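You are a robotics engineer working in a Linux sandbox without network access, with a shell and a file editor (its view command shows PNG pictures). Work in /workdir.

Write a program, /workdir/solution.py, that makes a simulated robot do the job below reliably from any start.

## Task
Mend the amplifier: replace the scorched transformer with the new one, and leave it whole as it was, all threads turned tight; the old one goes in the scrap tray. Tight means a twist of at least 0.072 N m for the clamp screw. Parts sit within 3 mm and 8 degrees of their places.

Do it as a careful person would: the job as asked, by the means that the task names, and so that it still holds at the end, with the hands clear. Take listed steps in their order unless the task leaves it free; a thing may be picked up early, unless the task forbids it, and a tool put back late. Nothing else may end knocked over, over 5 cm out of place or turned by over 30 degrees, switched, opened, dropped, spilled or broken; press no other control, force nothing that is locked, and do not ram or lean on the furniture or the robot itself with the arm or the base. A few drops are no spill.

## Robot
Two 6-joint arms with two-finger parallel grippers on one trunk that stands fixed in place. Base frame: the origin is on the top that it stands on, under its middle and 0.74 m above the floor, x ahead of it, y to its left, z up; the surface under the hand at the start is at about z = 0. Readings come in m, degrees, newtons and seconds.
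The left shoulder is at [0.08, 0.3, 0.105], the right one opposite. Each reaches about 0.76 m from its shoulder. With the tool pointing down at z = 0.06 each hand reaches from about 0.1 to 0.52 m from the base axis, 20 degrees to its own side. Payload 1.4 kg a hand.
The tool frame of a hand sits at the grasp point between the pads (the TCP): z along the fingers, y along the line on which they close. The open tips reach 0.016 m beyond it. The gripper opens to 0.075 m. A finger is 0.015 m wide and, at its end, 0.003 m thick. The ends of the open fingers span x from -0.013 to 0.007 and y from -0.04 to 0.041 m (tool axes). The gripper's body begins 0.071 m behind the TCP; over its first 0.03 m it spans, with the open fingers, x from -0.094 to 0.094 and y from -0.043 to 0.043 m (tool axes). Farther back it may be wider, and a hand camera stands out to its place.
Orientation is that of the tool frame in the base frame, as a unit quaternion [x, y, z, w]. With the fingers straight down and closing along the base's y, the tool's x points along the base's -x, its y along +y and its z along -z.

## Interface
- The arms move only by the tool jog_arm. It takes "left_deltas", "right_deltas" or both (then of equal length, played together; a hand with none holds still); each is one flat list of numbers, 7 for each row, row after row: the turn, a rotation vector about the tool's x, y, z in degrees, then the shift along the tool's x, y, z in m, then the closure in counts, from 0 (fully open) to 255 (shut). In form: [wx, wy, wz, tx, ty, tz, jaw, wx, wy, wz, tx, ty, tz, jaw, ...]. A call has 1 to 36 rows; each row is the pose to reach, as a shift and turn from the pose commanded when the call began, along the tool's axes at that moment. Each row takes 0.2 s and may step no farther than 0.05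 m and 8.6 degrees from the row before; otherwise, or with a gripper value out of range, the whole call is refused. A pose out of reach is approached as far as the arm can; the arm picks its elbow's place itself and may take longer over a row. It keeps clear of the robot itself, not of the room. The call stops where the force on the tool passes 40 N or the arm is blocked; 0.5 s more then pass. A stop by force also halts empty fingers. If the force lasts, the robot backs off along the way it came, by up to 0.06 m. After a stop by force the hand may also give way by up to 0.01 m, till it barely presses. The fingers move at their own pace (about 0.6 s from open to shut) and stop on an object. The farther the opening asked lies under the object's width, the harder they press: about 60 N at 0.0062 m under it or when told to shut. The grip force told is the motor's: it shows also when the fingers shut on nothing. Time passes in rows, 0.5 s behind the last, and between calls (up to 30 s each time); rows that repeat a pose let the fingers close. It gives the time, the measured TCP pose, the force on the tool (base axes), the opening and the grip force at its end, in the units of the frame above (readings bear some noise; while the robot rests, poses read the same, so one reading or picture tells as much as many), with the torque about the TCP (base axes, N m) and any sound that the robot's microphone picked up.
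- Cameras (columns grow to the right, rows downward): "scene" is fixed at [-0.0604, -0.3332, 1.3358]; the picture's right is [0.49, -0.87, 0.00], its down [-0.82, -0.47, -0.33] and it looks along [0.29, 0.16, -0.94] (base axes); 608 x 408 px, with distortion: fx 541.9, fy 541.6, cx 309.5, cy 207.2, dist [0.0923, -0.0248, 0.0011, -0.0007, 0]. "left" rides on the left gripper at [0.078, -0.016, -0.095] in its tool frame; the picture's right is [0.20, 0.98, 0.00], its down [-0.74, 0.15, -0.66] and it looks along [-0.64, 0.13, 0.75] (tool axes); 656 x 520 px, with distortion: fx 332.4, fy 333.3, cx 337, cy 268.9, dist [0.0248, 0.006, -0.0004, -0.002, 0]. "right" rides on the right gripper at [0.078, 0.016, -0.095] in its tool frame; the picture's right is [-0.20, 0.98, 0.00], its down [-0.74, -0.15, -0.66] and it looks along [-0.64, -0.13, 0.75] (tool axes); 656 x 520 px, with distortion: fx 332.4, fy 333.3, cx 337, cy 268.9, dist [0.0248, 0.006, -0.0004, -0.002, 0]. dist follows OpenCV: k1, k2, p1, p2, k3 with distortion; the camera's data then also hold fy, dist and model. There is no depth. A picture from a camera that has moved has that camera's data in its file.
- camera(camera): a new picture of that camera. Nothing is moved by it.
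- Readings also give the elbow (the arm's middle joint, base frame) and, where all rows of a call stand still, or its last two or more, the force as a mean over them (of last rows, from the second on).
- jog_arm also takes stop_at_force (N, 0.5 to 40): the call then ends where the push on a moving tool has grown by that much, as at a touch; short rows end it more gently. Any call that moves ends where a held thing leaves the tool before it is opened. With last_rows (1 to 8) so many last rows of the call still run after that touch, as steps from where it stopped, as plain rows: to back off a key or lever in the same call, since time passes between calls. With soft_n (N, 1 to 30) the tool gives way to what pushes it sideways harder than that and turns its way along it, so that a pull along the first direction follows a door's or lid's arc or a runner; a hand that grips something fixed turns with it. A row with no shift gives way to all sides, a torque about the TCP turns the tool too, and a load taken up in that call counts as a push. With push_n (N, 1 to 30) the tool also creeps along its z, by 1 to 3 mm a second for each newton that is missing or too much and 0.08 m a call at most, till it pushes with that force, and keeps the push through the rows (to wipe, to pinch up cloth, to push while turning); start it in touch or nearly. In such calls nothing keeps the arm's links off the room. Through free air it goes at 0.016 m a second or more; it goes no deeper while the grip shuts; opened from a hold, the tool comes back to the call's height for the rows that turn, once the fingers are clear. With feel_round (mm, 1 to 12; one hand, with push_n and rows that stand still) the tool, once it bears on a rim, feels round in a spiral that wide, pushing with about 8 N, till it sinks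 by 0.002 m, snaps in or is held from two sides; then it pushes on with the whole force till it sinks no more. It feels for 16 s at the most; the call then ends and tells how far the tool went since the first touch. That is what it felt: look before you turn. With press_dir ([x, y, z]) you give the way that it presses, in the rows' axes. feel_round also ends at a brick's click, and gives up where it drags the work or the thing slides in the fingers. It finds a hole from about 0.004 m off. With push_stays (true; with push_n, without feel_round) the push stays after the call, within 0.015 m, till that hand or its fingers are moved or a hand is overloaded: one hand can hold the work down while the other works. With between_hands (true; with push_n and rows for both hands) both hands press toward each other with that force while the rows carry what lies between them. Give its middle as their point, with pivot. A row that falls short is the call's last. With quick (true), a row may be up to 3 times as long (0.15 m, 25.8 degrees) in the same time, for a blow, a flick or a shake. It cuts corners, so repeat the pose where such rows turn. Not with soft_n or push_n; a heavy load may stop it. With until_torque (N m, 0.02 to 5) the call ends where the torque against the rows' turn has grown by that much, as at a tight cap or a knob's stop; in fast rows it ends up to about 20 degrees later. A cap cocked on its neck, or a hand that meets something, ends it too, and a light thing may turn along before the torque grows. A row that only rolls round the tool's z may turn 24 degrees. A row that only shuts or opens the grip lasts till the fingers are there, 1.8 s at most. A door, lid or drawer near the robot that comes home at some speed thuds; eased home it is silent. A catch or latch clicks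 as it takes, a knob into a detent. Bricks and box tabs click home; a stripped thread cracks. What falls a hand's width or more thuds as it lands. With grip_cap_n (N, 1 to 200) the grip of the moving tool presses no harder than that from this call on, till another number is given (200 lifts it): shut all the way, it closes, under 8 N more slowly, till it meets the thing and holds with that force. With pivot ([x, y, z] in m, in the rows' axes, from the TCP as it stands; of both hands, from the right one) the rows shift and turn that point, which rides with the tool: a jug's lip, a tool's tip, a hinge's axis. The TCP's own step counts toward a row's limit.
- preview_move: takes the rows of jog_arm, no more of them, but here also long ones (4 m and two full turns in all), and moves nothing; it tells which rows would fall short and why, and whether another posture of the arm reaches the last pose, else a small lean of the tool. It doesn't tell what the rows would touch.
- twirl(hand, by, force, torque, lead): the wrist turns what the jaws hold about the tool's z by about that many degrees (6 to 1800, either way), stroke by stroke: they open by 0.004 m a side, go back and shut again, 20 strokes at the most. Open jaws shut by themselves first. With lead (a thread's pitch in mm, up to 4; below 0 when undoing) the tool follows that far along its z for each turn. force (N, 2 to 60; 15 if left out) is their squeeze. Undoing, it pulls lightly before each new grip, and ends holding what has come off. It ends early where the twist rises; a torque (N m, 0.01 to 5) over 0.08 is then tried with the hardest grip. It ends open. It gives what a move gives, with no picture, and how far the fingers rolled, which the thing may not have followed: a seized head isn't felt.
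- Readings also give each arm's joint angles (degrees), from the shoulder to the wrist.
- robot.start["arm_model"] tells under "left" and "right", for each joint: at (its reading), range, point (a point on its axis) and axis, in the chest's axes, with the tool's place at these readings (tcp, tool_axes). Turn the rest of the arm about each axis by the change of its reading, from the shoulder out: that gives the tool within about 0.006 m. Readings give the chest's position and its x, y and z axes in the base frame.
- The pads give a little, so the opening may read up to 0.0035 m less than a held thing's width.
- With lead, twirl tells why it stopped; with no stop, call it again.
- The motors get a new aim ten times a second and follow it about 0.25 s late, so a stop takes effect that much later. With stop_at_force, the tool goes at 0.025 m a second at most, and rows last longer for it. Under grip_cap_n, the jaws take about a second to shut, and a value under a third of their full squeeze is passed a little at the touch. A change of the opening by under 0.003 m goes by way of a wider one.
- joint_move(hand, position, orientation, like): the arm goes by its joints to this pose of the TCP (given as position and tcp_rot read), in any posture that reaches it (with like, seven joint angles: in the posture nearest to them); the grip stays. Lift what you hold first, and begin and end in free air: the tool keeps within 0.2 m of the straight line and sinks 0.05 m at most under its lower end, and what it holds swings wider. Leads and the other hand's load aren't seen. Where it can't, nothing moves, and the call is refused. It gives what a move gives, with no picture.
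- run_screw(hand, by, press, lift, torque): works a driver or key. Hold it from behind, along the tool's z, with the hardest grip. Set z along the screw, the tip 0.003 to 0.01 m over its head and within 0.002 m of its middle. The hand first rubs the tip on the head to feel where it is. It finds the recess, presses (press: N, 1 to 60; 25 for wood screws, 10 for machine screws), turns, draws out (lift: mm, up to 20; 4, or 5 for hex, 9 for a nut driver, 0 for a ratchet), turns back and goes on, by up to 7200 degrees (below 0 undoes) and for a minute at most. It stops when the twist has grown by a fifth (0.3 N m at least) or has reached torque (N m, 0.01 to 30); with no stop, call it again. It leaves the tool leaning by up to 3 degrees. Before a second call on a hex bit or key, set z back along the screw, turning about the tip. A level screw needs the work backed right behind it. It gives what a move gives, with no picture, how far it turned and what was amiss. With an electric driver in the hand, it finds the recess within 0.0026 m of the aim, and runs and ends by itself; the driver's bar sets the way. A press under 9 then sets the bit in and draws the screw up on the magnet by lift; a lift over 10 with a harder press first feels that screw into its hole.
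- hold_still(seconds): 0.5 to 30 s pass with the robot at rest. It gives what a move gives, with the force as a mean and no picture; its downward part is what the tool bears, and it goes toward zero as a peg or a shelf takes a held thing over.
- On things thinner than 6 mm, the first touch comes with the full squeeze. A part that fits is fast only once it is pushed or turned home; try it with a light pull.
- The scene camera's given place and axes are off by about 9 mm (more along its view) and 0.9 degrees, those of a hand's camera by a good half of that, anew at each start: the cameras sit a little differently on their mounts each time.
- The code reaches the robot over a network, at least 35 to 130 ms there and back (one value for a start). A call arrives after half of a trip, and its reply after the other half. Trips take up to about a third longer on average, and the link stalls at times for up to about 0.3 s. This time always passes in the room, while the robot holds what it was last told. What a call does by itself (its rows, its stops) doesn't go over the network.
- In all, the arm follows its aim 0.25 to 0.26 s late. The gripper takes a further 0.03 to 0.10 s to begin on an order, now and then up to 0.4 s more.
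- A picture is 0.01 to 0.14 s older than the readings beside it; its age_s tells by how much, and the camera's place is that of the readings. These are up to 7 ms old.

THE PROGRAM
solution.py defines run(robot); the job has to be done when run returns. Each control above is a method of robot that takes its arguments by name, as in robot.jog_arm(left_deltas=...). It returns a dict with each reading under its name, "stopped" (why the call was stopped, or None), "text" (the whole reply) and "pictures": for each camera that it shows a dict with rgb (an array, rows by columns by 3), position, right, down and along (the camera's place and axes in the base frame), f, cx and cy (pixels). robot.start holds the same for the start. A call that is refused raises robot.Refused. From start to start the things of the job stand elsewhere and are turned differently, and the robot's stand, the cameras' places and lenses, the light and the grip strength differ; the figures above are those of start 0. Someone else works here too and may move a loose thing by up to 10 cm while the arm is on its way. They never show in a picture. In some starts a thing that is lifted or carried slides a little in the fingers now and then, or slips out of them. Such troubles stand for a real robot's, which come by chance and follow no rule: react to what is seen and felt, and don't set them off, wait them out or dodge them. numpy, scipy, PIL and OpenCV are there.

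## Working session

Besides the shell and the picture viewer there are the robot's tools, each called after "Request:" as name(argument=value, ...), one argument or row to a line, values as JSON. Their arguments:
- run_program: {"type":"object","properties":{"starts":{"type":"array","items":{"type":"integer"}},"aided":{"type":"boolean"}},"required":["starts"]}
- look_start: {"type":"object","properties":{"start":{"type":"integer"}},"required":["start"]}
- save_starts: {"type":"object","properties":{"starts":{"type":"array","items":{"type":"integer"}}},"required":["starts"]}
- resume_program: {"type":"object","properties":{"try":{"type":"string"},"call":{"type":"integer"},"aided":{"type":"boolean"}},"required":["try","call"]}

Start 0 reads:
time_s: 0.0
left_position: [0.3985, 0.2976, 0.1315]
left_tcp_rot: [-0.001, 1.0, -0.003, 0.002]
left_ft_force: [0.0, -0.7, 0.7]
left_torque: [-0.02, 0.01, 0.0]
left_width: 0.0749
left_gripper_force: 0.0
left_joint angles: [0.2, 24.9, 0.0, 72.7, 82.3, 89.7, 0.3]
left_elbow: [0.1911, 0.2989, 0.3451]
right_position: [0.3985, -0.2979, 0.1308]
right_tcp_rot: [0.002, 1.0, 0.001, 0.0]
right_ft_force: [0.0, 0.9, 0.8]
right_torque: [0.02, 0.01, 0.0]
right_width: 0.0749
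right_gripper_force: 0.2
right_joint angles: [0.2, 24.9, 0.0, 72.8, 82.3, 89.9, 0.5]
right_elbow: [0.191, -0.2991, 0.344]
chest position: [0.0001, -0.0, 0.105]
chest axes: [[1.0, 0.0, 0.0], [0.0, 1.0, 0.0], [0.0, 0.0, 1.0]]
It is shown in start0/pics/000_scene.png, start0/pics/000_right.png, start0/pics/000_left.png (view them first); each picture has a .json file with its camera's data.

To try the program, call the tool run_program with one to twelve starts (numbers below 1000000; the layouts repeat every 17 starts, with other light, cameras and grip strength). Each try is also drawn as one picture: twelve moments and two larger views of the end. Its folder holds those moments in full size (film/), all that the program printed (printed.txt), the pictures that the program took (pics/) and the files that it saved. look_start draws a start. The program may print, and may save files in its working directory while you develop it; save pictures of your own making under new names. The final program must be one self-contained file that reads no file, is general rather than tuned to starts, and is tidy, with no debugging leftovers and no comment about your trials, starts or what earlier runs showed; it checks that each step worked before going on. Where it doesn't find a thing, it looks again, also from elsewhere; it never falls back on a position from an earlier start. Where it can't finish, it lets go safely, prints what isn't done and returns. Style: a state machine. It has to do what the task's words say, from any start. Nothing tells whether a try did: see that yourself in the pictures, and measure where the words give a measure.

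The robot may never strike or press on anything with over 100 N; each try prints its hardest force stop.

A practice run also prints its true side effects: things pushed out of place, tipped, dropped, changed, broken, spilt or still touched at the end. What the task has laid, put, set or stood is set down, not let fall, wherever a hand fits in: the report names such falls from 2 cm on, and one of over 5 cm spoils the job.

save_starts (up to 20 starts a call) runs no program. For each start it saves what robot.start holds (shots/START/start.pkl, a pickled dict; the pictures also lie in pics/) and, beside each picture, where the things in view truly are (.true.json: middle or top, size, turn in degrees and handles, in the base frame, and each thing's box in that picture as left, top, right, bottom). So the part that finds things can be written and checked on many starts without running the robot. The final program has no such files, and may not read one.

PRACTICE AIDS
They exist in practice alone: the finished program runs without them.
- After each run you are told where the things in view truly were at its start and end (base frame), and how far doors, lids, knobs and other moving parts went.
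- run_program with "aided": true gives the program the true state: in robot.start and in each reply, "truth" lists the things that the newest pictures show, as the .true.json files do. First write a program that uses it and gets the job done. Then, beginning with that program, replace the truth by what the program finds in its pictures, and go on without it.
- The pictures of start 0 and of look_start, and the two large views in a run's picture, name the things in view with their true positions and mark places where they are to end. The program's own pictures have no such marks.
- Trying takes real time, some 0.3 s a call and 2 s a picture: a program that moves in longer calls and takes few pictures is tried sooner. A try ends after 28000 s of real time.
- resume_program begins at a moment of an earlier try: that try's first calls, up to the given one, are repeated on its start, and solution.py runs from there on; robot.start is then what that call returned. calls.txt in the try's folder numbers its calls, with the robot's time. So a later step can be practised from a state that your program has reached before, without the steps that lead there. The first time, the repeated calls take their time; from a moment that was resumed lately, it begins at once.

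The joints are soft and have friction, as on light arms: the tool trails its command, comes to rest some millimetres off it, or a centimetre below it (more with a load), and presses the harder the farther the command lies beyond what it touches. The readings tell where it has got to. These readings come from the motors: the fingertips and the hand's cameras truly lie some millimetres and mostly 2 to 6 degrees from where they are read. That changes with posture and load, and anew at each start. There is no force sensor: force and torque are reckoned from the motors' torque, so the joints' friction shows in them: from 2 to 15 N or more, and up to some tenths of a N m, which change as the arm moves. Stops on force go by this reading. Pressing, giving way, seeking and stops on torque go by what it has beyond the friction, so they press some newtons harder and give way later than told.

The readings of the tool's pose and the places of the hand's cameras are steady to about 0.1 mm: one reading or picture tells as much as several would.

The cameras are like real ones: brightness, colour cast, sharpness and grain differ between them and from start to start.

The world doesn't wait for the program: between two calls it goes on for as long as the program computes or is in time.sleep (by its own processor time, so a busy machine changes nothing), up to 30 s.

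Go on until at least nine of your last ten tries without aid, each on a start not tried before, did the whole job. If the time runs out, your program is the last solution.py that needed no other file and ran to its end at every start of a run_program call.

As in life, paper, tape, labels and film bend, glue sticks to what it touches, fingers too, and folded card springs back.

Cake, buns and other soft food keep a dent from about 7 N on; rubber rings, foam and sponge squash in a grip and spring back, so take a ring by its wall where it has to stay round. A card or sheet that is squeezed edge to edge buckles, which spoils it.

```bash
cd /workdir; ls -laR . | head -50; cat start0/pics/*.json; nproc; free -g; python3 -c "import cv2, scipy, numpy; print(cv2.__version__, scipy.__version__, numpy.__version__)"
```

```text
.:
total 16
drwxr-xr-x  4 agent agent 4096 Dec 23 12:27 .
drwxr-xr-x 22 root  root  4096 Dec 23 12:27 ..
drwxr-xr-x  2 agent agent 4096 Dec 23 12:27 pics
drwxr-xr-x  3 agent agent 4096 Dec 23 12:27 start0

./pics:
total 8
drwxr-xr-x 2 agent agent 4096 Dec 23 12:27 .
drwxr-xr-x 4 agent agent 4096 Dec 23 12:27 ..

./start0:
total 12
drwxr-xr-x 3 agent agent 4096 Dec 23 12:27 .
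drwxr-xr-x 4 agent agent 4096 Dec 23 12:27 ..
drwxr-xr-x 2 agent agent 4096 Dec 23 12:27 pics

./start0/pics:
total 1196
drwxr-xr-x 2 agent agent   4096 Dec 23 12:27 .
drwxr-xr-x 3 agent agent   4096 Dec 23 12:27 ..
-rw-r--r-- 1 agent agent    275 Jan  1  1970 000_left.json
-rw-r--r-- 1 agent agent 357679 Jan  1  1970 000_left.png
-rw-r--r-- 1 agent agent    277 Jan  1  1970 000_right.json
-rw-r--r-- 1 agent agent 465331 Jan  1  1970 000_right.png
-rw-r--r-- 1 agent agent    279 Jan  1  1970 000_scene.json
-rw-r--r-- 1 agent agent 374480 Jan  1  1970 000_scene.png
{"position": [0.3197, 0.2817, 0.2258], "right": [-0.2052, 0.9787, -0.005], "down": [0.7364, 0.1577, 0.6578], "along": [0.6446, 0.1314, -0.7532], "f": 332.4, "cx": 337.0, "cy": 268.9, "fy": 333.3, "dist": [0.0248, 0.006, -0.0004, -0.002, 0], "model": "radial", "age_s": 0.044}{"position": [0.3201, -0.2818, 0.2257], "right": [0.2058, 0.9786, 0.0029], "down": [0.7376, -0.1571, 0.6567], "along": [0.6431, -0.1331, -0.7542], "f": 332.4, "cx": 337.0, "cy": 268.9, "fy": 333.3, "dist": [0.0248, 0.006, -0.0004, -0.002, 0], "model": "radial", "age_s": 0.024}{"position": [-0.0604, -0.3332, 1.3358], "right": [0.4932, -0.8699, 0.0], "down": [-0.8214, -0.4657, -0.3291], "along": [0.2863, 0.1623, -0.9443], "f": 541.9, "cx": 309.5, "cy": 207.2, "fy": 541.6, "dist": [0.0923, -0.0248, 0.0011, -0.0007, 0], "model": "radial", "age_s": 0.026}2
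               total        used        free      shared  buff/cache   available
Mem:               3           0           3           0           0           3
Swap:              0           0           0
4.12.0 1.16.1 2.3.5
```

View /workdir/start0/pics/000_scene.png

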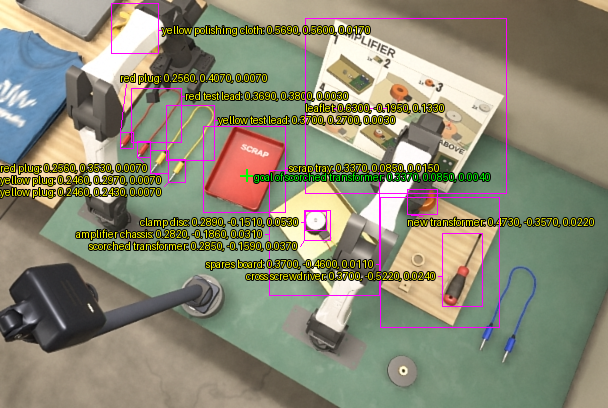

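View /workdir/start0/pics/000_right.png

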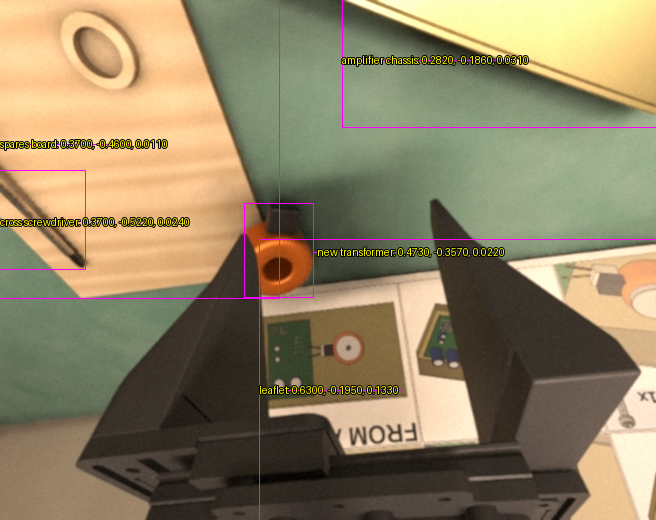

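View /workdir/start0/pics/000_left.png

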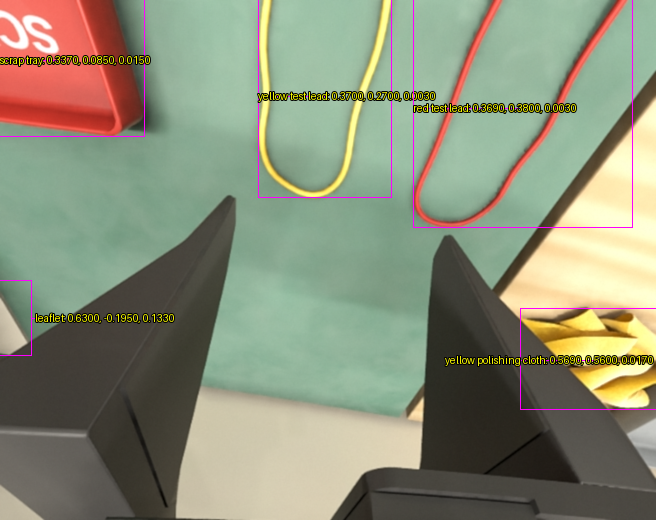

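Request:
save_starts(
  starts=[0,1,2,3,4,5,6,7,8,9,10,11,12,13,14,15,16],
)

```text
shots/0: start.pkl, pics/000_scene.true.json, pics/000_right.true.json, pics/000_left.true.json
shots/1: start.pkl, pics/000_scene.true.json, pics/000_right.true.json, pics/000_left.true.json
shots/2: start.pkl, pics/000_scene.true.json, pics/000_right.true.json, pics/000_left.true.json
shots/3: start.pkl, pics/000_scene.true.json, pics/000_right.true.json, pics/000_left.true.json
shots/4: start.pkl, pics/000_scene.true.json, pics/000_right.true.json, pics/000_left.true.json
shots/5: start.pkl, pics/000_scene.true.json, pics/000_right.true.json, pics/000_left.true.json
shots/6: start.pkl, pics/000_scene.true.json, pics/000_right.true.json, pics/000_left.true.json
shots/7: start.pkl, pics/000_scene.true.json, pics/000_right.true.json, pics/000_left.true.json
shots/8: start.pkl, pics/000_scene.true.json, pics/000_right.true.json, pics/000_left.true.json
shots/9: start.pkl, pics/000_scene.true.json, pics/000_right.true.json, pics/000_left.true.json
shots/10: start.pkl, pics/000_scene.true.json, pics/000_right.true.json, pics/000_left.true.json
shots/11: start.pkl, pics/000_scene.true.json, pics/000_right.true.json, pics/000_left.true.json
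shots/12: start.pkl, pics/000_scene.true.json, pics/000_right.true.json, pics/000_left.true.json
shots/13: start.pkl, pics/000_scene.true.json, pics/000_right.true.json, pics/000_left.true.json
shots/14: start.pkl, pics/000_scene.true.json, pics/000_right.true.json, pics/000_left.true.json
shots/15: start.pkl, pics/000_scene.true.json, pics/000_right.true.json, pics/000_left.true.json
shots/16: start.pkl, pics/000_scene.true.json, pics/000_right.true.json, pics/000_left.true.json
```

```bash
cd /workdir; ls -R shots/0; cat shots/0/pics/000_scene.true.json; echo; python3 -c "
import pickle
d=pickle.load(open('shots/0/start.pkl','rb'))
for k,v in d.items():
    if k=='pictures':
        for kk,vv in v.items(): print(kk,{a:(b if a!='rgb' else b.shape) for a,b in vv.items()})
    else: print(k,':',v)
"
```

```text
shots/0:
pics
start.pkl

shots/0/pics:
000_left.json
000_left.png
000_left.true.json
000_right.json
000_right.png
000_right.true.json
000_scene.json
000_scene.png
000_scene.true.json
{"time_s": 0.0, "things": [{"name": "amplifier chassis", "centre": [0.282, -0.186, 0.031], "size": [0.26, 0.17, 0.062], "yaw": -115.0, "tilt": 0, "foot_top_z": [0.0, 0.062], "box": [269, 170, 379, 295]}, {"name": "new transformer", "centre": [0.473, -0.357, 0.022], "size": [0.077, 0.058, 0.03], "yaw": 156.0, "tilt": 19, "foot_top_z": [-0.006, 0.05], "box": [407, 189, 437, 214]}, {"name": "clamp disc", "centre": [0.289, -0.151, 0.053], "size": [0.048, 0.048, 0.014], "yaw": -115.0, "tilt": 0, "foot_top_z": [0.046, 0.06], "box": [305, 211, 326, 230]}, {"name": "scorched transformer", "centre": [0.285, -0.159, 0.037], "size": [0.077, 0.058, 0.03], "yaw": -115.0, "tilt": 0, "foot_top_z": [0.022, 0.052], "box": [304, 210, 330, 240]}, {"name": "scrap", "top": [0.337, 0.085, 0.004], "size":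 [0.144, 0.194], "yaw": -82.0}, {"name": "yellow test lead", "centre": [0.37, 0.27, 0.003], "corners": [[0.28, 0.297, 0.007], [0.28, 0.243, 0.007], [0.437, 0.25, 0.002], [0.444, 0.29, 0.002]], "top_z": 0.007, "box": [166, 105, 214, 160]}, {"name": "red test lead", "centre": [0.369, 0.38, 0.003], "corners": [[0.28, 0.407, 0.007], [0.28, 0.353, 0.007], [0.443, 0.36, 0.002], [0.44, 0.397, 0.002]], "top_z": 0.007, "box": [131, 88, 181, 142]}, {"name": "yellow plug", "centre": [0.246, 0.297, 0.007], "size": [0.014, 0.014, 0.072], "yaw": -90.0, "tilt": 90, "foot_top_z": [0.0, 0.014], "box": [150, 150, 168, 173]}, {"name": "red plug", "centre": [0.256, 0.353, 0.007], "size": [0.014, 0.014, 0.052], "yaw": -90.0, "tilt": 90, "foot_top_z": [0.0, 0.014], "box": [137, 141, 150, 157]}, {"name": "yellow plug", "centre": [0.246, 0.243, 0.007], "size": [0.014, 0.014, 0.072], "yaw": -90.0, "tilt": 90, "foot_top_z": [0.0, 0.014], "box": [168, 159, 185, 182]}, {"name": "spares board", "centre": [0.37, -0.46, 0.011], "size": [0.19, 0.28, 0.021], "yaw": -90.0, "tilt": 0, "foot_top_z": [0.0, 0.021], "box": [380, 197, 499, 327]}, {"name": "red plug", "centre": [0.256, 0.407, 0.007], "size": [0.014, 0.014, 0.052], "yaw": -90.0, "tilt": 90, "foot_top_z": [0.0, 0.014], "box": [120, 132, 133, 148]}, {"name": "leaflet", "centre": [0.63, -0.195, 0.133], "size": [0.42, 0.193, 0.265], "yaw": -90.0, "tilt": 0, "foot_top_z": [0.0, 0.265], "box": [305, 18, 506, 193]}, {"name": "cross screwdriver", "centre": [0.37, -0.522, 0.024], "size": [0.204, 0.034, 0.031], "yaw": 0.0, "tilt": 0, "foot_top_z": [0.009, 0.04], "handles": [[0.314, -0.522, 0.024]], "box": [442, 233, 482, 306]}, {"name": "scrap tray", "centre": [0.337, 0.085, 0.015], "size": [0.15, 0.2, 0.03], "yaw": -82.0, "tilt": 0, "foot_top_z": [0.0, 0.03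], "box": [203, 126, 285, 212]}, {"name": "yellow polishing cloth", "centre": [0.569, 0.56, 0.017], "corners": [[0.51, 0.621, 0.016], [0.525, 0.49, 0.001], [0.665, 0.519, 0.012], [0.66, 0.613, 0.001]], "top_z": 0.058, "own_corners": [[0.551, 0.566, 0.001], [0.525, 0.49, 0.001], [0.629, 0.551, 0.001], [0.66, 0.613, 0.001]], "lies_open": 0.22, "box": [111, 3, 158, 53]}]}
stopped : None
text : time_s: 0.0
left_position: [0.3985, 0.2976, 0.1315]
left_tcp_rot: [-0.001, 1.0, -0.003, 0.002]
left_ft_force: [0.0, -0.7, 0.7]
left_torque: [-0.02, 0.01, 0.0]
left_width: 0.0749
left_gripper_force: 0.0
left_joint angles: [0.2, 24.9, 0.0, 72.7, 82.3, 89.7, 0.3]
left_elbow: [0.1911, 0.2989, 0.3451]
right_position: [0.3985, -0.2979, 0.1308]
right_tcp_rot: [0.002, 1.0, 0.001, 0.0]
right_ft_force: [0.0, 0.9, 0.8]
right_torque: [0.02, 0.01, 0.0]
right_width: 0.0749
right_gripper_force: 0.2
right_joint angles: [0.2, 24.9, 0.0, 72.8, 82.3, 89.9, 0.5]
right_elbow: [0.191, -0.2991, 0.344]
chest position: [0.0001, -0.0, 0.105]
chest axes: [[1.0, 0.0, 0.0], [0.0, 1.0, 0.0], [0.0, 0.0, 1.0]]
time_s : 0.0
left_position : [0.3985, 0.2976, 0.1315]
left_tcp_rot : [-0.001, 1.0, -0.003, 0.002]
left_ft_force : [0.0, -0.7, 0.7]
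left_torque : [-0.02, 0.01, 0.0]
left_width : 0.0749
left_gripper_force : 0.0
left_joint angles : [0.2, 24.9, 0.0, 72.7, 82.3, 89.7, 0.3]
left_elbow : [0.1911, 0.2989, 0.3451]
right_position : [0.3985, -0.2979, 0.1308]
right_tcp_rot : [0.002, 1.0, 0.001, 0.0]
right_ft_force : [0.0, 0.9, 0.8]
right_torque : [0.02, 0.01, 0.0]
right_width : 0.0749
right_gripper_force : 0.2
right_joint angles : [0.2, 24.9, 0.0, 72.8, 82.3, 89.9, 0.5]
right_elbow : [0.191, -0.2991, 0.344]
chest position : [0.0001, -0.0, 0.105]
chest axes : [[1.0, 0.0, 0.0], [0.0, 1.0, 0.0], [0.0, 0.0, 1.0]]
scene {'position': array([-0.0604, -0.3332,  1.3358]), 'right': array([ 0.4932, -0.8699,  0.    ]), 'down': array([-0.8214, -0.4657, -0.3291]), 'along': array([ 0.2863,  0.1623, -0.9443]), 'f': 541.9, 'cx': 309.5, 'cy': 207.2, 'fy': 541.6, 'dist': array([ 0.0923, -0.0248,  0.0011, -0.0007,  0.    ]), 'model': 'radial', 'age_s': 0.026, 'rgb': (408, 608, 3)}
right {'position': array([ 0.3201, -0.2818,  0.2257]), 'right': array([0.2058, 0.9786, 0.0029]), 'down': array([ 0.7376, -0.1571,  0.6567]), 'along': array([ 0.6431, -0.1331, -0.7542]), 'f': 332.4, 'cx': 337.0, 'cy': 268.9, 'fy': 333.3, 'dist': array([ 0.0248,  0.006 , -0.0004, -0.002 ,  0.    ]), 'model': 'radial', 'age_s': 0.024, 'rgb': (520, 656, 3)}
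left {'position': array([0.3197, 0.2817, 0.2258]), 'right': array([-0.2052,  0.9787, -0.005 ]), 'down': array([0.7364, 0.1577, 0.6578]), 'along': array([ 0.6446,  0.1314, -0.7532]), 'f': 332.4, 'cx': 337.0, 'cy': 268.9, 'fy': 333.3, 'dist': array([ 0.0248,  0.006 , -0.0004, -0.002 ,  0.    ]), 'model': 'radial', 'age_s': 0.044, 'rgb': (520, 656, 3)}
arm_model : {'left': {'at': [0.24, 24.88, 0.0, 72.66, 82.29, 89.74, 0.32], 'range': [[-148.0, 173.0], [-88.0, 118.0], [0.0, 0.0], [2.0, 175.0], [-88.0, 88.0], [2.0, 178.0], [-118.0, 118.0]], 'point': [[0.06, 0.3, -0.0409], [0.08, 0.2999, 0.0], [0.08, 0.2999, 0.0], [0.1911, 0.2994, 0.2395], [0.4418, 0.2983, 0.2669], [0.4815, 0.2982, 0.193], [0.4421, 0.2982, 0.1576]], 'axis': [[0.0, 0.0, -1.0], [0.0043, 1.0, 0.0], [0.0, 0.0, 0.0], [0.0043, 1.0, 0.0], [0.0043, 1.0, 0.0], [1.0, -0.0043, 0.003], [-0.003, 0.0046, 1.0]], 'slides': [False, False, False, False, False, False, False], 'tcp': [0.3985, 0.2975, 0.0264], 'tool_axes': [[-1.0, -0.0013, -0.003], [-0.0013, 1.0, -0.0046], [0.003, -0.0046, -1.0]]}, 'right': {'at': [0.24, 24.92, 0.0, 72.76, 82.28, 89.86, 0.47], 'range': [[-148.0, 173.0], [-88.0, 118.0], [0.0, 0.0], [2.0, 175.0], [-88.0, 88.0], [2.0, 178.0], [-118.0, 118.0]], 'point': [[0.06, -0.3, -0.0409], [0.08, -0.2999, 0.0], [0.08, -0.2999, 0.0], [0.1913, -0.2994, 0.2394], [0.4421, -0.2984, 0.2662], [0.4816, -0.2982, 0.1922], [0.4422, -0.2983, 0.1569]], 'axis': [[0.0, 0.0, 1.0], [-0.0042, 1.0, 0.0], [0.0, 0.0, 0.0], [-0.0042, 1.0, 0.0], [-0.0042, 1.0, 0.0], [-1.0, -0.0042, -0.0008], [0.0007, 0.0024, -1.0]], 'slides': [False, False, False, False, False, False, False], 'tcp': [0.3982, -0.2978, 0.0258], 'tool_axes': [[-1.0, 0.0039, -0.0007], [0.0039, 1.0, 0.0024], [0.0007, 0.0024, -1.0]]}}
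```

```bash
cd /workdir; mkdir -p view; cat > mont.py <<'E'
import sys, cv2, numpy as np
def montage(files, cols, out, scale=1.0, labels=None):
    ims=[cv2.imread(f) if isinstance(f,str) else f for f in files]
    ims=[cv2.resize(i,None,fx=scale,fy=scale,interpolation=cv2.INTER_CUBIC if scale>1 else cv2.INTER_AREA) for i in ims]
    h=max(i.shape[0] for i in ims); w=max(i.shape[1] for i in ims)
    rows=(len(ims)+cols-1)//cols
    M=np.zeros((rows*h,cols*w,3),np.uint8)
    for k,i in enumerate(ims):
        r,c=divmod(k,cols); M[r*h:r*h+i.shape[0],c*w:c*w+i.shape[1]]=i
        if labels: cv2.putText(M,str(labels[k]),(c*w+5,r*h+18),0,0.55,(255,0,255),2)
    cv2.imwrite(out,M)
if __name__=='__main__':
    out=sys.argv[1]; cols=int(sys.argv[2]); sc=float(sys.argv[3]); fs=sys.argv[4:]
    montage(fs,cols,out,sc,[f.split('/')[-1][:-4] for f in fs])
E
python3 -c "
from mont import *
montage([f'shots/{i}/pics/000_scene.png' for i in range(9)],3,'view/a.png',1.0,list(range(9)))
montage([f'shots/{i}/pics/000_scene.png' for i in range(9,17)],3,'view/b.png',1.0,list(range(9,17)))
"
python3 - <<'E'
import json
for i in range(17):
    seen={}
    for c in ['scene','left','right']:
        for t in json.load(open(f'/workdir/shots/{i}/pics/000_{c}.true.json'))['things']:
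            seen.setdefault(t['name'],t)
    print(i, json.load(open(f'/workdir/shots/{i}/pics/000_scene.json'))['position'])
    for n,t in seen.items():
        if any(k in n for k in ['plug','lead']): continue
        print('    ',n,t.get('centre',t.get('top')),t.get('size'),t.get('yaw'),t.get('tilt'),t.get('foot_top_z'))
E
```

```text
0 [-0.0604, -0.3332, 1.3358]
     amplifier chassis [0.282, -0.186, 0.031] [0.26, 0.17, 0.062] -115.0 0 [0.0, 0.062]
     new transformer [0.473, -0.357, 0.022] [0.077, 0.058, 0.03] 156.0 19 [-0.006, 0.05]
     clamp disc [0.289, -0.151, 0.053] [0.048, 0.048, 0.014] -115.0 0 [0.046, 0.06]
     scorched transformer [0.285, -0.159, 0.037] [0.077, 0.058, 0.03] -115.0 0 [0.022, 0.052]
     scrap [0.337, 0.085, 0.004] [0.144, 0.194] -82.0 None None
     spares board [0.37, -0.46, 0.011] [0.19, 0.28, 0.021] -90.0 0 [0.0, 0.021]
     leaflet [0.63, -0.195, 0.133] [0.42, 0.193, 0.265] -90.0 0 [0.0, 0.265]
     cross screwdriver [0.37, -0.522, 0.024] [0.204, 0.034, 0.031] 0.0 0 [0.009, 0.04]
     scrap tray [0.337, 0.085, 0.015] [0.15, 0.2, 0.03] -82.0 0 [0.0, 0.03]
     yellow polishing cloth [0.569, 0.56, 0.017] None None None None
1 [-0.2929, 0.5385, 0.4602]
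     amplifier chassis [0.283, -0.12, 0.031] [0.26, 0.17, 0.062] -86.0 0 [0.0, 0.062]
     new transformer [0.366, -0.371, 0.024] [0.077, 0.058, 0.03] -11.0 0 [0.009, 0.039]
     clamp disc [0.272, -0.086, 0.053] [0.048, 0.048, 0.014] -86.0 0 [0.046, 0.06]
     clamp screw [0.272, -0.086, 0.052] [0.009, 0.009, 0.024] -86.0 0 [0.04, 0.064]
     scorched transformer [0.273, -0.095, 0.037] [0.077, 0.058, 0.03] -86.0 0 [0.022, 0.052]
     spares board [0.32, -0.387, 0.011] [0.19, 0.28, 0.021] -90.0 0 [0.0, 0.021]
     cross screwdriver [0.32, -0.449, 0.024] [0.204, 0.034, 0.031] 0.0 0 [0.009, 0.04]
     scrap tray [0.293, 0.129, 0.015] [0.15, 0.2, 0.03] -91.0 0 [0.0, 0.03]
     leaflet [0.58, -0.145, 0.133] [0.42, 0.193, 0.265] -90.0 0 [0.0, 0.265]
     yellow polishing cloth [0.519, 0.61, 0.017] None None None None
     drive drum [0.03, -0.445, 0.013] [0.068, 0.068, 0.025] -86.0 0 [0.0, 0.025]
2 [-0.4166, 0.8822, 0.4454]
     amplifier chassis [0.286, -0.178, 0.031] [0.26, 0.17, 0.062] -110.0 0 [0.0, 0.062]
     new transformer [0.383, -0.405, 0.024] [0.077, 0.058, 0.03] 23.0 0 [0.009, 0.039]
     clamp disc [0.291, -0.143, 0.053] [0.048, 0.048, 0.014] -110.0 0 [0.046, 0.06]
     scorched transformer [0.288, -0.152, 0.037] [0.077, 0.058, 0.03] -110.0 0 [0.022, 0.052]
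     scrap [0.369, 0.107, 0.004] [0.144, 0.194] -116.0 None None
     spares board [0.344, -0.461, 0.011] [0.19, 0.28, 0.021] -85.0 0 [0.0, 0.021]
     scrap tray [0.369, 0.107, 0.015] [0.15, 0.2, 0.03] -116.0 0 [0.0, 0.03]
     leaflet [0.623, -0.167, 0.133] [0.42, 0.193, 0.265] -92.0 0 [0.0, 0.265]
     cross screwdriver [0.35, -0.523, 0.024] [0.204, 0.034, 0.031] 5.0 0 [0.009, 0.04]
     yellow polishing cloth [0.569, 0.56, 0.017] None None None None
3 [0.0507, 0.7589, 0.3134]
     amplifier chassis [0.358, -0.105, 0.031] [0.26, 0.17, 0.062] -92.0 0 [0.0, 0.062]
     new transformer [0.37, -0.339, 0.02] [0.077, 0.058, 0.03] 38.0 13 [-0.006, 0.045]
     clamp disc [0.351, -0.07, 0.053] [0.048, 0.048, 0.014] -92.0 0 [0.046, 0.06]
     scorched transformer [0.351, -0.08, 0.037] [0.077, 0.058, 0.03] -92.0 0 [0.022, 0.052]
     scrap [0.277, 0.143, 0.004] [0.144, 0.194] -88.0 None None
     spares board [0.295, -0.45, 0.011] [0.19, 0.28, 0.021] -92.0 0 [0.0, 0.021]
     scrap tray [0.277, 0.143, 0.015] [0.15, 0.2, 0.03] -88.0 0 [0.0, 0.03]
     cross screwdriver [0.293, -0.512, 0.024] [0.204, 0.034, 0.031] -2.0 0 [0.009, 0.04]
     leaflet [0.579, -0.099, 0.133] [0.42, 0.193, 0.265] -94.0 0 [0.0, 0.265]
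     yellow polishing cloth [0.519, 0.61, 0.017] None None None None
4 [-0.532, 1.3093, 0.517]
     amplifier chassis [0.268, -0.073, 0.031] [0.26, 0.17, 0.062] -43.0 0 [0.0, 0.062]
     new transformer [0.412, -0.305, 0.024] [0.077, 0.058, 0.03] 11.0 0 [0.009, 0.039]
     clamp disc [0.237, -0.055, 0.053] [0.048, 0.048, 0.014] -43.0 0 [0.046, 0.06]
     scorched transformer [0.244, -0.061, 0.037] [0.077, 0.058, 0.03] -43.0 0 [0.022, 0.052]
     scrap [0.365, 0.206, 0.004] [0.144, 0.194] -99.0 None None
     spares board [0.371, -0.352, 0.011] [0.19, 0.28, 0.021] -95.0 0 [0.0, 0.021]
     scrap tray [0.365, 0.206, 0.015] [0.15, 0.2, 0.03] -99.0 0 [0.0, 0.03]
     cross screwdriver [0.366, -0.414, 0.024] [0.204, 0.034, 0.031] -5.0 0 [0.009, 0.04]
5 [-0.3402, 0.5398, 0.4134]
     amplifier chassis [0.25, -0.175, 0.031] [0.26, 0.17, 0.062] -91.0 0 [0.0, 0.062]
     new transformer [0.394, -0.34, 0.024] [0.077, 0.058, 0.03] 91.0 0 [0.009, 0.039]
     clamp disc [0.243, -0.14, 0.053] [0.048, 0.048, 0.014] -91.0 0 [0.046, 0.06]
     scorched transformer [0.242, -0.149, 0.037] [0.077, 0.058, 0.03] -91.0 0 [0.022, 0.052]
     scrap [0.381, 0.079, 0.004] [0.144, 0.194] -69.0 None None
     spares board [0.368, -0.442, 0.011] [0.19, 0.28, 0.021] -87.0 0 [0.0, 0.021]
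     cross screwdriver [0.372, -0.504, 0.024] [0.204, 0.034, 0.031] 3.0 0 [0.009, 0.04]
     leaflet [0.63, -0.195, 0.133] [0.42, 0.193, 0.265] -90.0 0 [0.0, 0.265]
     scrap tray [0.381, 0.079, 0.015] [0.15, 0.2, 0.03] -69.0 0 [0.0, 0.03]
     yellow polishing cloth [0.569, 0.56, 0.017] None None None None
6 [-0.3078, 0.5248, 0.5236]
     amplifier chassis [0.296, -0.241, 0.031] [0.26, 0.17, 0.062] -81.0 0 [0.0, 0.062]
     new transformer [0.331, -0.515, 0.024] [0.077, 0.058, 0.03] -41.0 0 [0.009, 0.039]
     clamp disc [0.283, -0.208, 0.053] [0.048, 0.048, 0.014] -81.0 0 [0.046, 0.06]
     scorched transformer [0.284, -0.217, 0.037] [0.077, 0.058, 0.03] -81.0 0 [0.022, 0.052]
     scrap [0.284, 0.028, 0.004] [0.144, 0.194] -85.0 None None
     leaflet [0.53, -0.245, 0.133] [0.42, 0.193, 0.265] -90.0 0 [0.0, 0.265]
     yellow polishing cloth [0.469, 0.51, 0.017] None None None None
     spares board [0.274, -0.529, 0.011] [0.19, 0.28, 0.021] -93.0 0 [0.0, 0.021]
     scrap tray [0.284, 0.028, 0.015] [0.15, 0.2, 0.03] -85.0 0 [0.0, 0.03]
     cross screwdriver [0.271, -0.591, 0.024] [0.204, 0.034, 0.031] -3.0 0 [0.009, 0.04]
7 [-0.3874, 0.8565, 0.5942]
     amplifier chassis [0.252, -0.139, 0.031] [0.26, 0.17, 0.062] -107.0 0 [0.0, 0.062]
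     new transformer [0.293, -0.393, 0.024] [0.077, 0.058, 0.03] -172.0 0 [0.009, 0.039]
     clamp disc [0.255, -0.103, 0.053] [0.048, 0.048, 0.014] -107.0 0 [0.046, 0.06]
     scorched transformer [0.252, -0.112, 0.037] [0.077, 0.058, 0.03] -107.0 0 [0.022, 0.052]
     spares board [0.297, -0.413, 0.011] [0.19, 0.28, 0.021] -87.0 0 [0.0, 0.021]
     scrap tray [0.303, 0.143, 0.015] [0.15, 0.2, 0.03] -67.0 0 [0.0, 0.03]
     cross screwdriver [0.3, -0.475, 0.024] [0.204, 0.034, 0.031] 3.0 0 [0.009, 0.04]
     leaflet [0.575, -0.098, 0.133] [0.42, 0.193, 0.265] -93.0 0 [0.0, 0.265]
     yellow polishing cloth [0.519, 0.61, 0.017] None None None None
8 [-1.4538, 1.9877, 0.7799]
     amplifier chassis [0.283, -0.192, 0.031] [0.26, 0.17, 0.062] -74.0 0 [0.0, 0.062]
     new transformer [0.466, -0.236, 0.015] [0.077, 0.058, 0.03] 68.0 0 [0.0, 0.03]
     clamp disc [0.266, -0.16, 0.053] [0.048, 0.048, 0.014] -74.0 0 [0.046, 0.06]
     scorched transformer [0.269, -0.17, 0.037] [0.077, 0.058, 0.03] -74.0 0 [0.022, 0.052]
     scrap [0.35, 0.09, 0.004] [0.144, 0.194] -107.0 None None
     spares board [0.373, -0.46, 0.011] [0.19, 0.28, 0.021] -88.0 0 [0.0, 0.021]
     scrap tray [0.35, 0.09, 0.015] [0.15, 0.2, 0.03] -107.0 0 [0.0, 0.03]
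     cross screwdriver [0.375, -0.522, 0.024] [0.204, 0.034, 0.031] 2.0 0 [0.009, 0.04]
     leaflet [0.637, -0.193, 0.133] [0.42, 0.193, 0.265] -91.0 0 [0.0, 0.265]
     yellow polishing cloth [0.569, 0.56, 0.017] None None None None
9 [0.0104, 0.7955, 0.4293]
     amplifier chassis [0.377, -0.118, 0.031] [0.26, 0.17, 0.062] -89.0 0 [0.0, 0.062]
     clamp disc [0.368, -0.083, 0.053] [0.048, 0.048, 0.014] -89.0 0 [0.046, 0.06]
     scorched transformer [0.369, -0.093, 0.037] [0.077, 0.058, 0.03] -89.0 0 [0.022, 0.052]
     scrap [0.299, 0.14, 0.004] [0.144, 0.194] -71.0 None None
     spares board [0.301, -0.398, 0.011] [0.19, 0.28, 0.021] -99.0 0 [0.0, 0.021]
     scrap tray [0.299, 0.14, 0.015] [0.15, 0.2, 0.03] -71.0 0 [0.0, 0.03]
     cross screwdriver [0.291, -0.459, 0.024] [0.204, 0.034, 0.031] -9.0 0 [0.009, 0.04]
     leaflet [0.589, -0.164, 0.133] [0.42, 0.193, 0.265] -89.0 0 [0.0, 0.265]
     yellow polishing cloth [0.519, 0.61, 0.017] None None None None
10 [-0.4888, 0.8862, 0.5336]
     amplifier chassis [0.23, -0.16, 0.031] [0.26, 0.17, 0.062] -84.0 0 [0.0, 0.062]
     new transformer [0.47, -0.356, 0.024] [0.077, 0.058, 0.03] 45.0 0 [0.009, 0.039]
     clamp disc [0.219, -0.126, 0.053] [0.048, 0.048, 0.014] -84.0 0 [0.046, 0.06]
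     scorched transformer [0.22, -0.136, 0.037] [0.077, 0.058, 0.03] -84.0 0 [0.022, 0.052]
     spares board [0.358, -0.434, 0.011] [0.19, 0.28, 0.021] -96.0 0 [0.0, 0.021]
     cross screwdriver [0.351, -0.496, 0.024] [0.204, 0.034, 0.031] -6.0 0 [0.009, 0.04]
     scrap tray [0.34, 0.096, 0.015] [0.15, 0.2, 0.03] -104.0 0 [0.0, 0.03]
     leaflet [0.639, -0.164, 0.133] [0.42, 0.193, 0.265] -91.0 0 [0.0, 0.265]
     yellow polishing cloth [0.569, 0.56, 0.017] None None None None
11 [-0.0397, 0.0446, 1.0044]
     amplifier chassis [0.287, -0.157, 0.031] [0.26, 0.17, 0.062] -86.0 0 [0.0, 0.062]
     new transformer [0.381, -0.412, 0.024] [0.077, 0.058, 0.03] 41.0 0 [0.009, 0.039]
     clamp disc [0.276, -0.122, 0.053] [0.048, 0.048, 0.014] -86.0 0 [0.046, 0.06]
     clamp screw [0.276, -0.122, 0.052] [0.009, 0.009, 0.024] -86.0 0 [0.04, 0.064]
     scorched transformer [0.277, -0.132, 0.037] [0.077, 0.058, 0.03] -86.0 0 [0.022, 0.052]
     scrap [0.377, 0.147, 0.004] [0.144, 0.194] -97.0 None None
     leaflet [0.558, -0.181, 0.133] [0.42, 0.193, 0.265] -90.0 0 [0.0, 0.265]
     scrap tray [0.377, 0.147, 0.015] [0.15, 0.2, 0.03] -97.0 0 [0.0, 0.03]
     spares board [0.298, -0.424, 0.011] [0.19, 0.28, 0.021] -94.0 0 [0.0, 0.021]
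     cross screwdriver [0.293, -0.486, 0.024] [0.204, 0.034, 0.031] -4.0 0 [0.009, 0.04]
12 [-0.1372, -0.2986, 1.3411]
     amplifier chassis [0.283, -0.189, 0.031] [0.26, 0.17, 0.062] -47.0 0 [0.0, 0.062]
     new transformer [0.366, -0.454, 0.024] [0.077, 0.058, 0.03] -141.0 0 [0.009, 0.039]
     clamp disc [0.253, -0.168, 0.053] [0.048, 0.048, 0.014] -47.0 0 [0.046, 0.06]
     scorched transformer [0.259, -0.175, 0.037] [0.077, 0.058, 0.03] -47.0 0 [0.022, 0.052]
     scrap [0.37, 0.088, 0.004] [0.144, 0.194] -94.0 None None
     spares board [0.346, -0.471, 0.011] [0.19, 0.28, 0.021] -86.0 0 [0.0, 0.021]
     leaflet [0.618, -0.234, 0.133] [0.42, 0.193, 0.265] -92.0 0 [0.0, 0.265]
     scrap tray [0.37, 0.088, 0.015] [0.15, 0.2, 0.03] -94.0 0 [0.0, 0.03]
     cross screwdriver [0.35, -0.533, 0.024] [0.204, 0.034, 0.031] 4.0 0 [0.009, 0.04]
     yellow polishing cloth [0.569, 0.56, 0.017] None None None None
13 [-0.3014, 0.8133, 0.8647]
     amplifier chassis [0.417, -0.204, 0.031] [0.26, 0.17, 0.062] -91.0 0 [0.0, 0.062]
     new transformer [0.264, -0.288, 0.015] [0.077, 0.058, 0.03] 146.0 0 [0.0, 0.03]
     clamp disc [0.41, -0.169, 0.053] [0.048, 0.048, 0.014] -91.0 0 [0.046, 0.06]
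     clamp screw [0.41, -0.169, 0.052] [0.009, 0.009, 0.024] -91.0 0 [0.04, 0.064]
     scorched transformer [0.41, -0.178, 0.037] [0.077, 0.058, 0.03] -91.0 0 [0.022, 0.052]
     scrap [0.373, 0.118, 0.004] [0.144, 0.194] -72.0 None None
     scrap tray [0.373, 0.118, 0.015] [0.15, 0.2, 0.03] -72.0 0 [0.0, 0.03]
     spares board [0.34, -0.48, 0.011] [0.19, 0.28, 0.021] -93.0 0 [0.0, 0.021]
     leaflet [0.625, -0.188, 0.133] [0.42, 0.193, 0.265] -89.0 0 [0.0, 0.265]
     cross screwdriver [0.337, -0.542, 0.024] [0.204, 0.034, 0.031] -3.0 0 [0.009, 0.04]
14 [-0.4573, 0.9323, 0.468]
     amplifier chassis [0.235, -0.146, 0.031] [0.26, 0.17, 0.062] -84.0 0 [0.0, 0.062]
     new transformer [0.414, -0.293, 0.018] [0.077, 0.058, 0.03] 93.0 10 [-0.003, 0.04]
     clamp disc [0.223, -0.112, 0.053] [0.048, 0.048, 0.014] -84.0 0 [0.046, 0.06]
     scorched transformer [0.224, -0.122, 0.037] [0.077, 0.058, 0.03] -84.0 0 [0.022, 0.052]
     spares board [0.305, -0.428, 0.011] [0.19, 0.28, 0.021] -86.0 0 [0.0, 0.021]
     cross screwdriver [0.309, -0.49, 0.024] [0.204, 0.034, 0.031] 4.0 0 [0.009, 0.04]
     leaflet [0.566, -0.108, 0.133] [0.42, 0.193, 0.265] -90.0 0 [0.0, 0.265]
     scrap tray [0.299, 0.094, 0.015] [0.15, 0.2, 0.03] -88.0 0 [0.0, 0.03]
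     yellow polishing cloth [0.519, 0.61, 0.017] None None None None
15 [-0.0893, -0.0058, 0.6155]
     amplifier chassis [0.353, -0.117, 0.031] [0.26, 0.17, 0.062] -102.0 0 [0.0, 0.062]
     new transformer [0.372, -0.327, 0.024] [0.077, 0.058, 0.03] 41.0 0 [0.009, 0.039]
     clamp disc [0.353, -0.082, 0.053] [0.048, 0.048, 0.014] -102.0 0 [0.046, 0.06]
     scorched transformer [0.351, -0.091, 0.037] [0.077, 0.058, 0.03] -102.0 0 [0.022, 0.052]
     scrap [0.311, 0.161, 0.004] [0.144, 0.194] -66.0 None None
     spares board [0.322, -0.413, 0.011] [0.19, 0.28, 0.021] -86.0 0 [0.0, 0.021]
     scrap tray [0.311, 0.161, 0.015] [0.15, 0.2, 0.03] -66.0 0 [0.0, 0.03]
     cross screwdriver [0.326, -0.475, 0.024] [0.204, 0.034, 0.031] 4.0 0 [0.009, 0.04]
     leaflet [0.591, -0.18, 0.133] [0.42, 0.193, 0.265] -90.0 0 [0.0, 0.265]
     yellow polishing cloth [0.519, 0.61, 0.017] None None None None
16 [-0.1325, -0.1268, 1.3637]
     amplifier chassis [0.256, -0.128, 0.031] [0.26, 0.17, 0.062] -113.0 0 [0.0, 0.062]
     new transformer [0.395, -0.398, 0.024] [0.077, 0.058, 0.03] 143.0 0 [0.009, 0.039]
     clamp disc [0.262, -0.093, 0.053] [0.048, 0.048, 0.014] -113.0 0 [0.046, 0.06]
     scorched transformer [0.259, -0.102, 0.037] [0.077, 0.058, 0.03] -113.0 0 [0.022, 0.052]
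     scrap [0.334, 0.155, 0.004] [0.144, 0.194] -86.0 None None
     scrap tray [0.334, 0.155, 0.015] [0.15, 0.2, 0.03] -86.0 0 [0.0, 0.03]
     spares board [0.297, -0.417, 0.011] [0.19, 0.28, 0.021] -96.0 0 [0.0, 0.021]
     leaflet [0.566, -0.158, 0.133] [0.42, 0.193, 0.265] -89.0 0 [0.0, 0.265]
     cross screwdriver [0.291, -0.479, 0.024] [0.204, 0.034, 0.031] -6.0 0 [0.009, 0.04]
     yellow polishing cloth [0.519, 0.61, 0.017] None None None None
```

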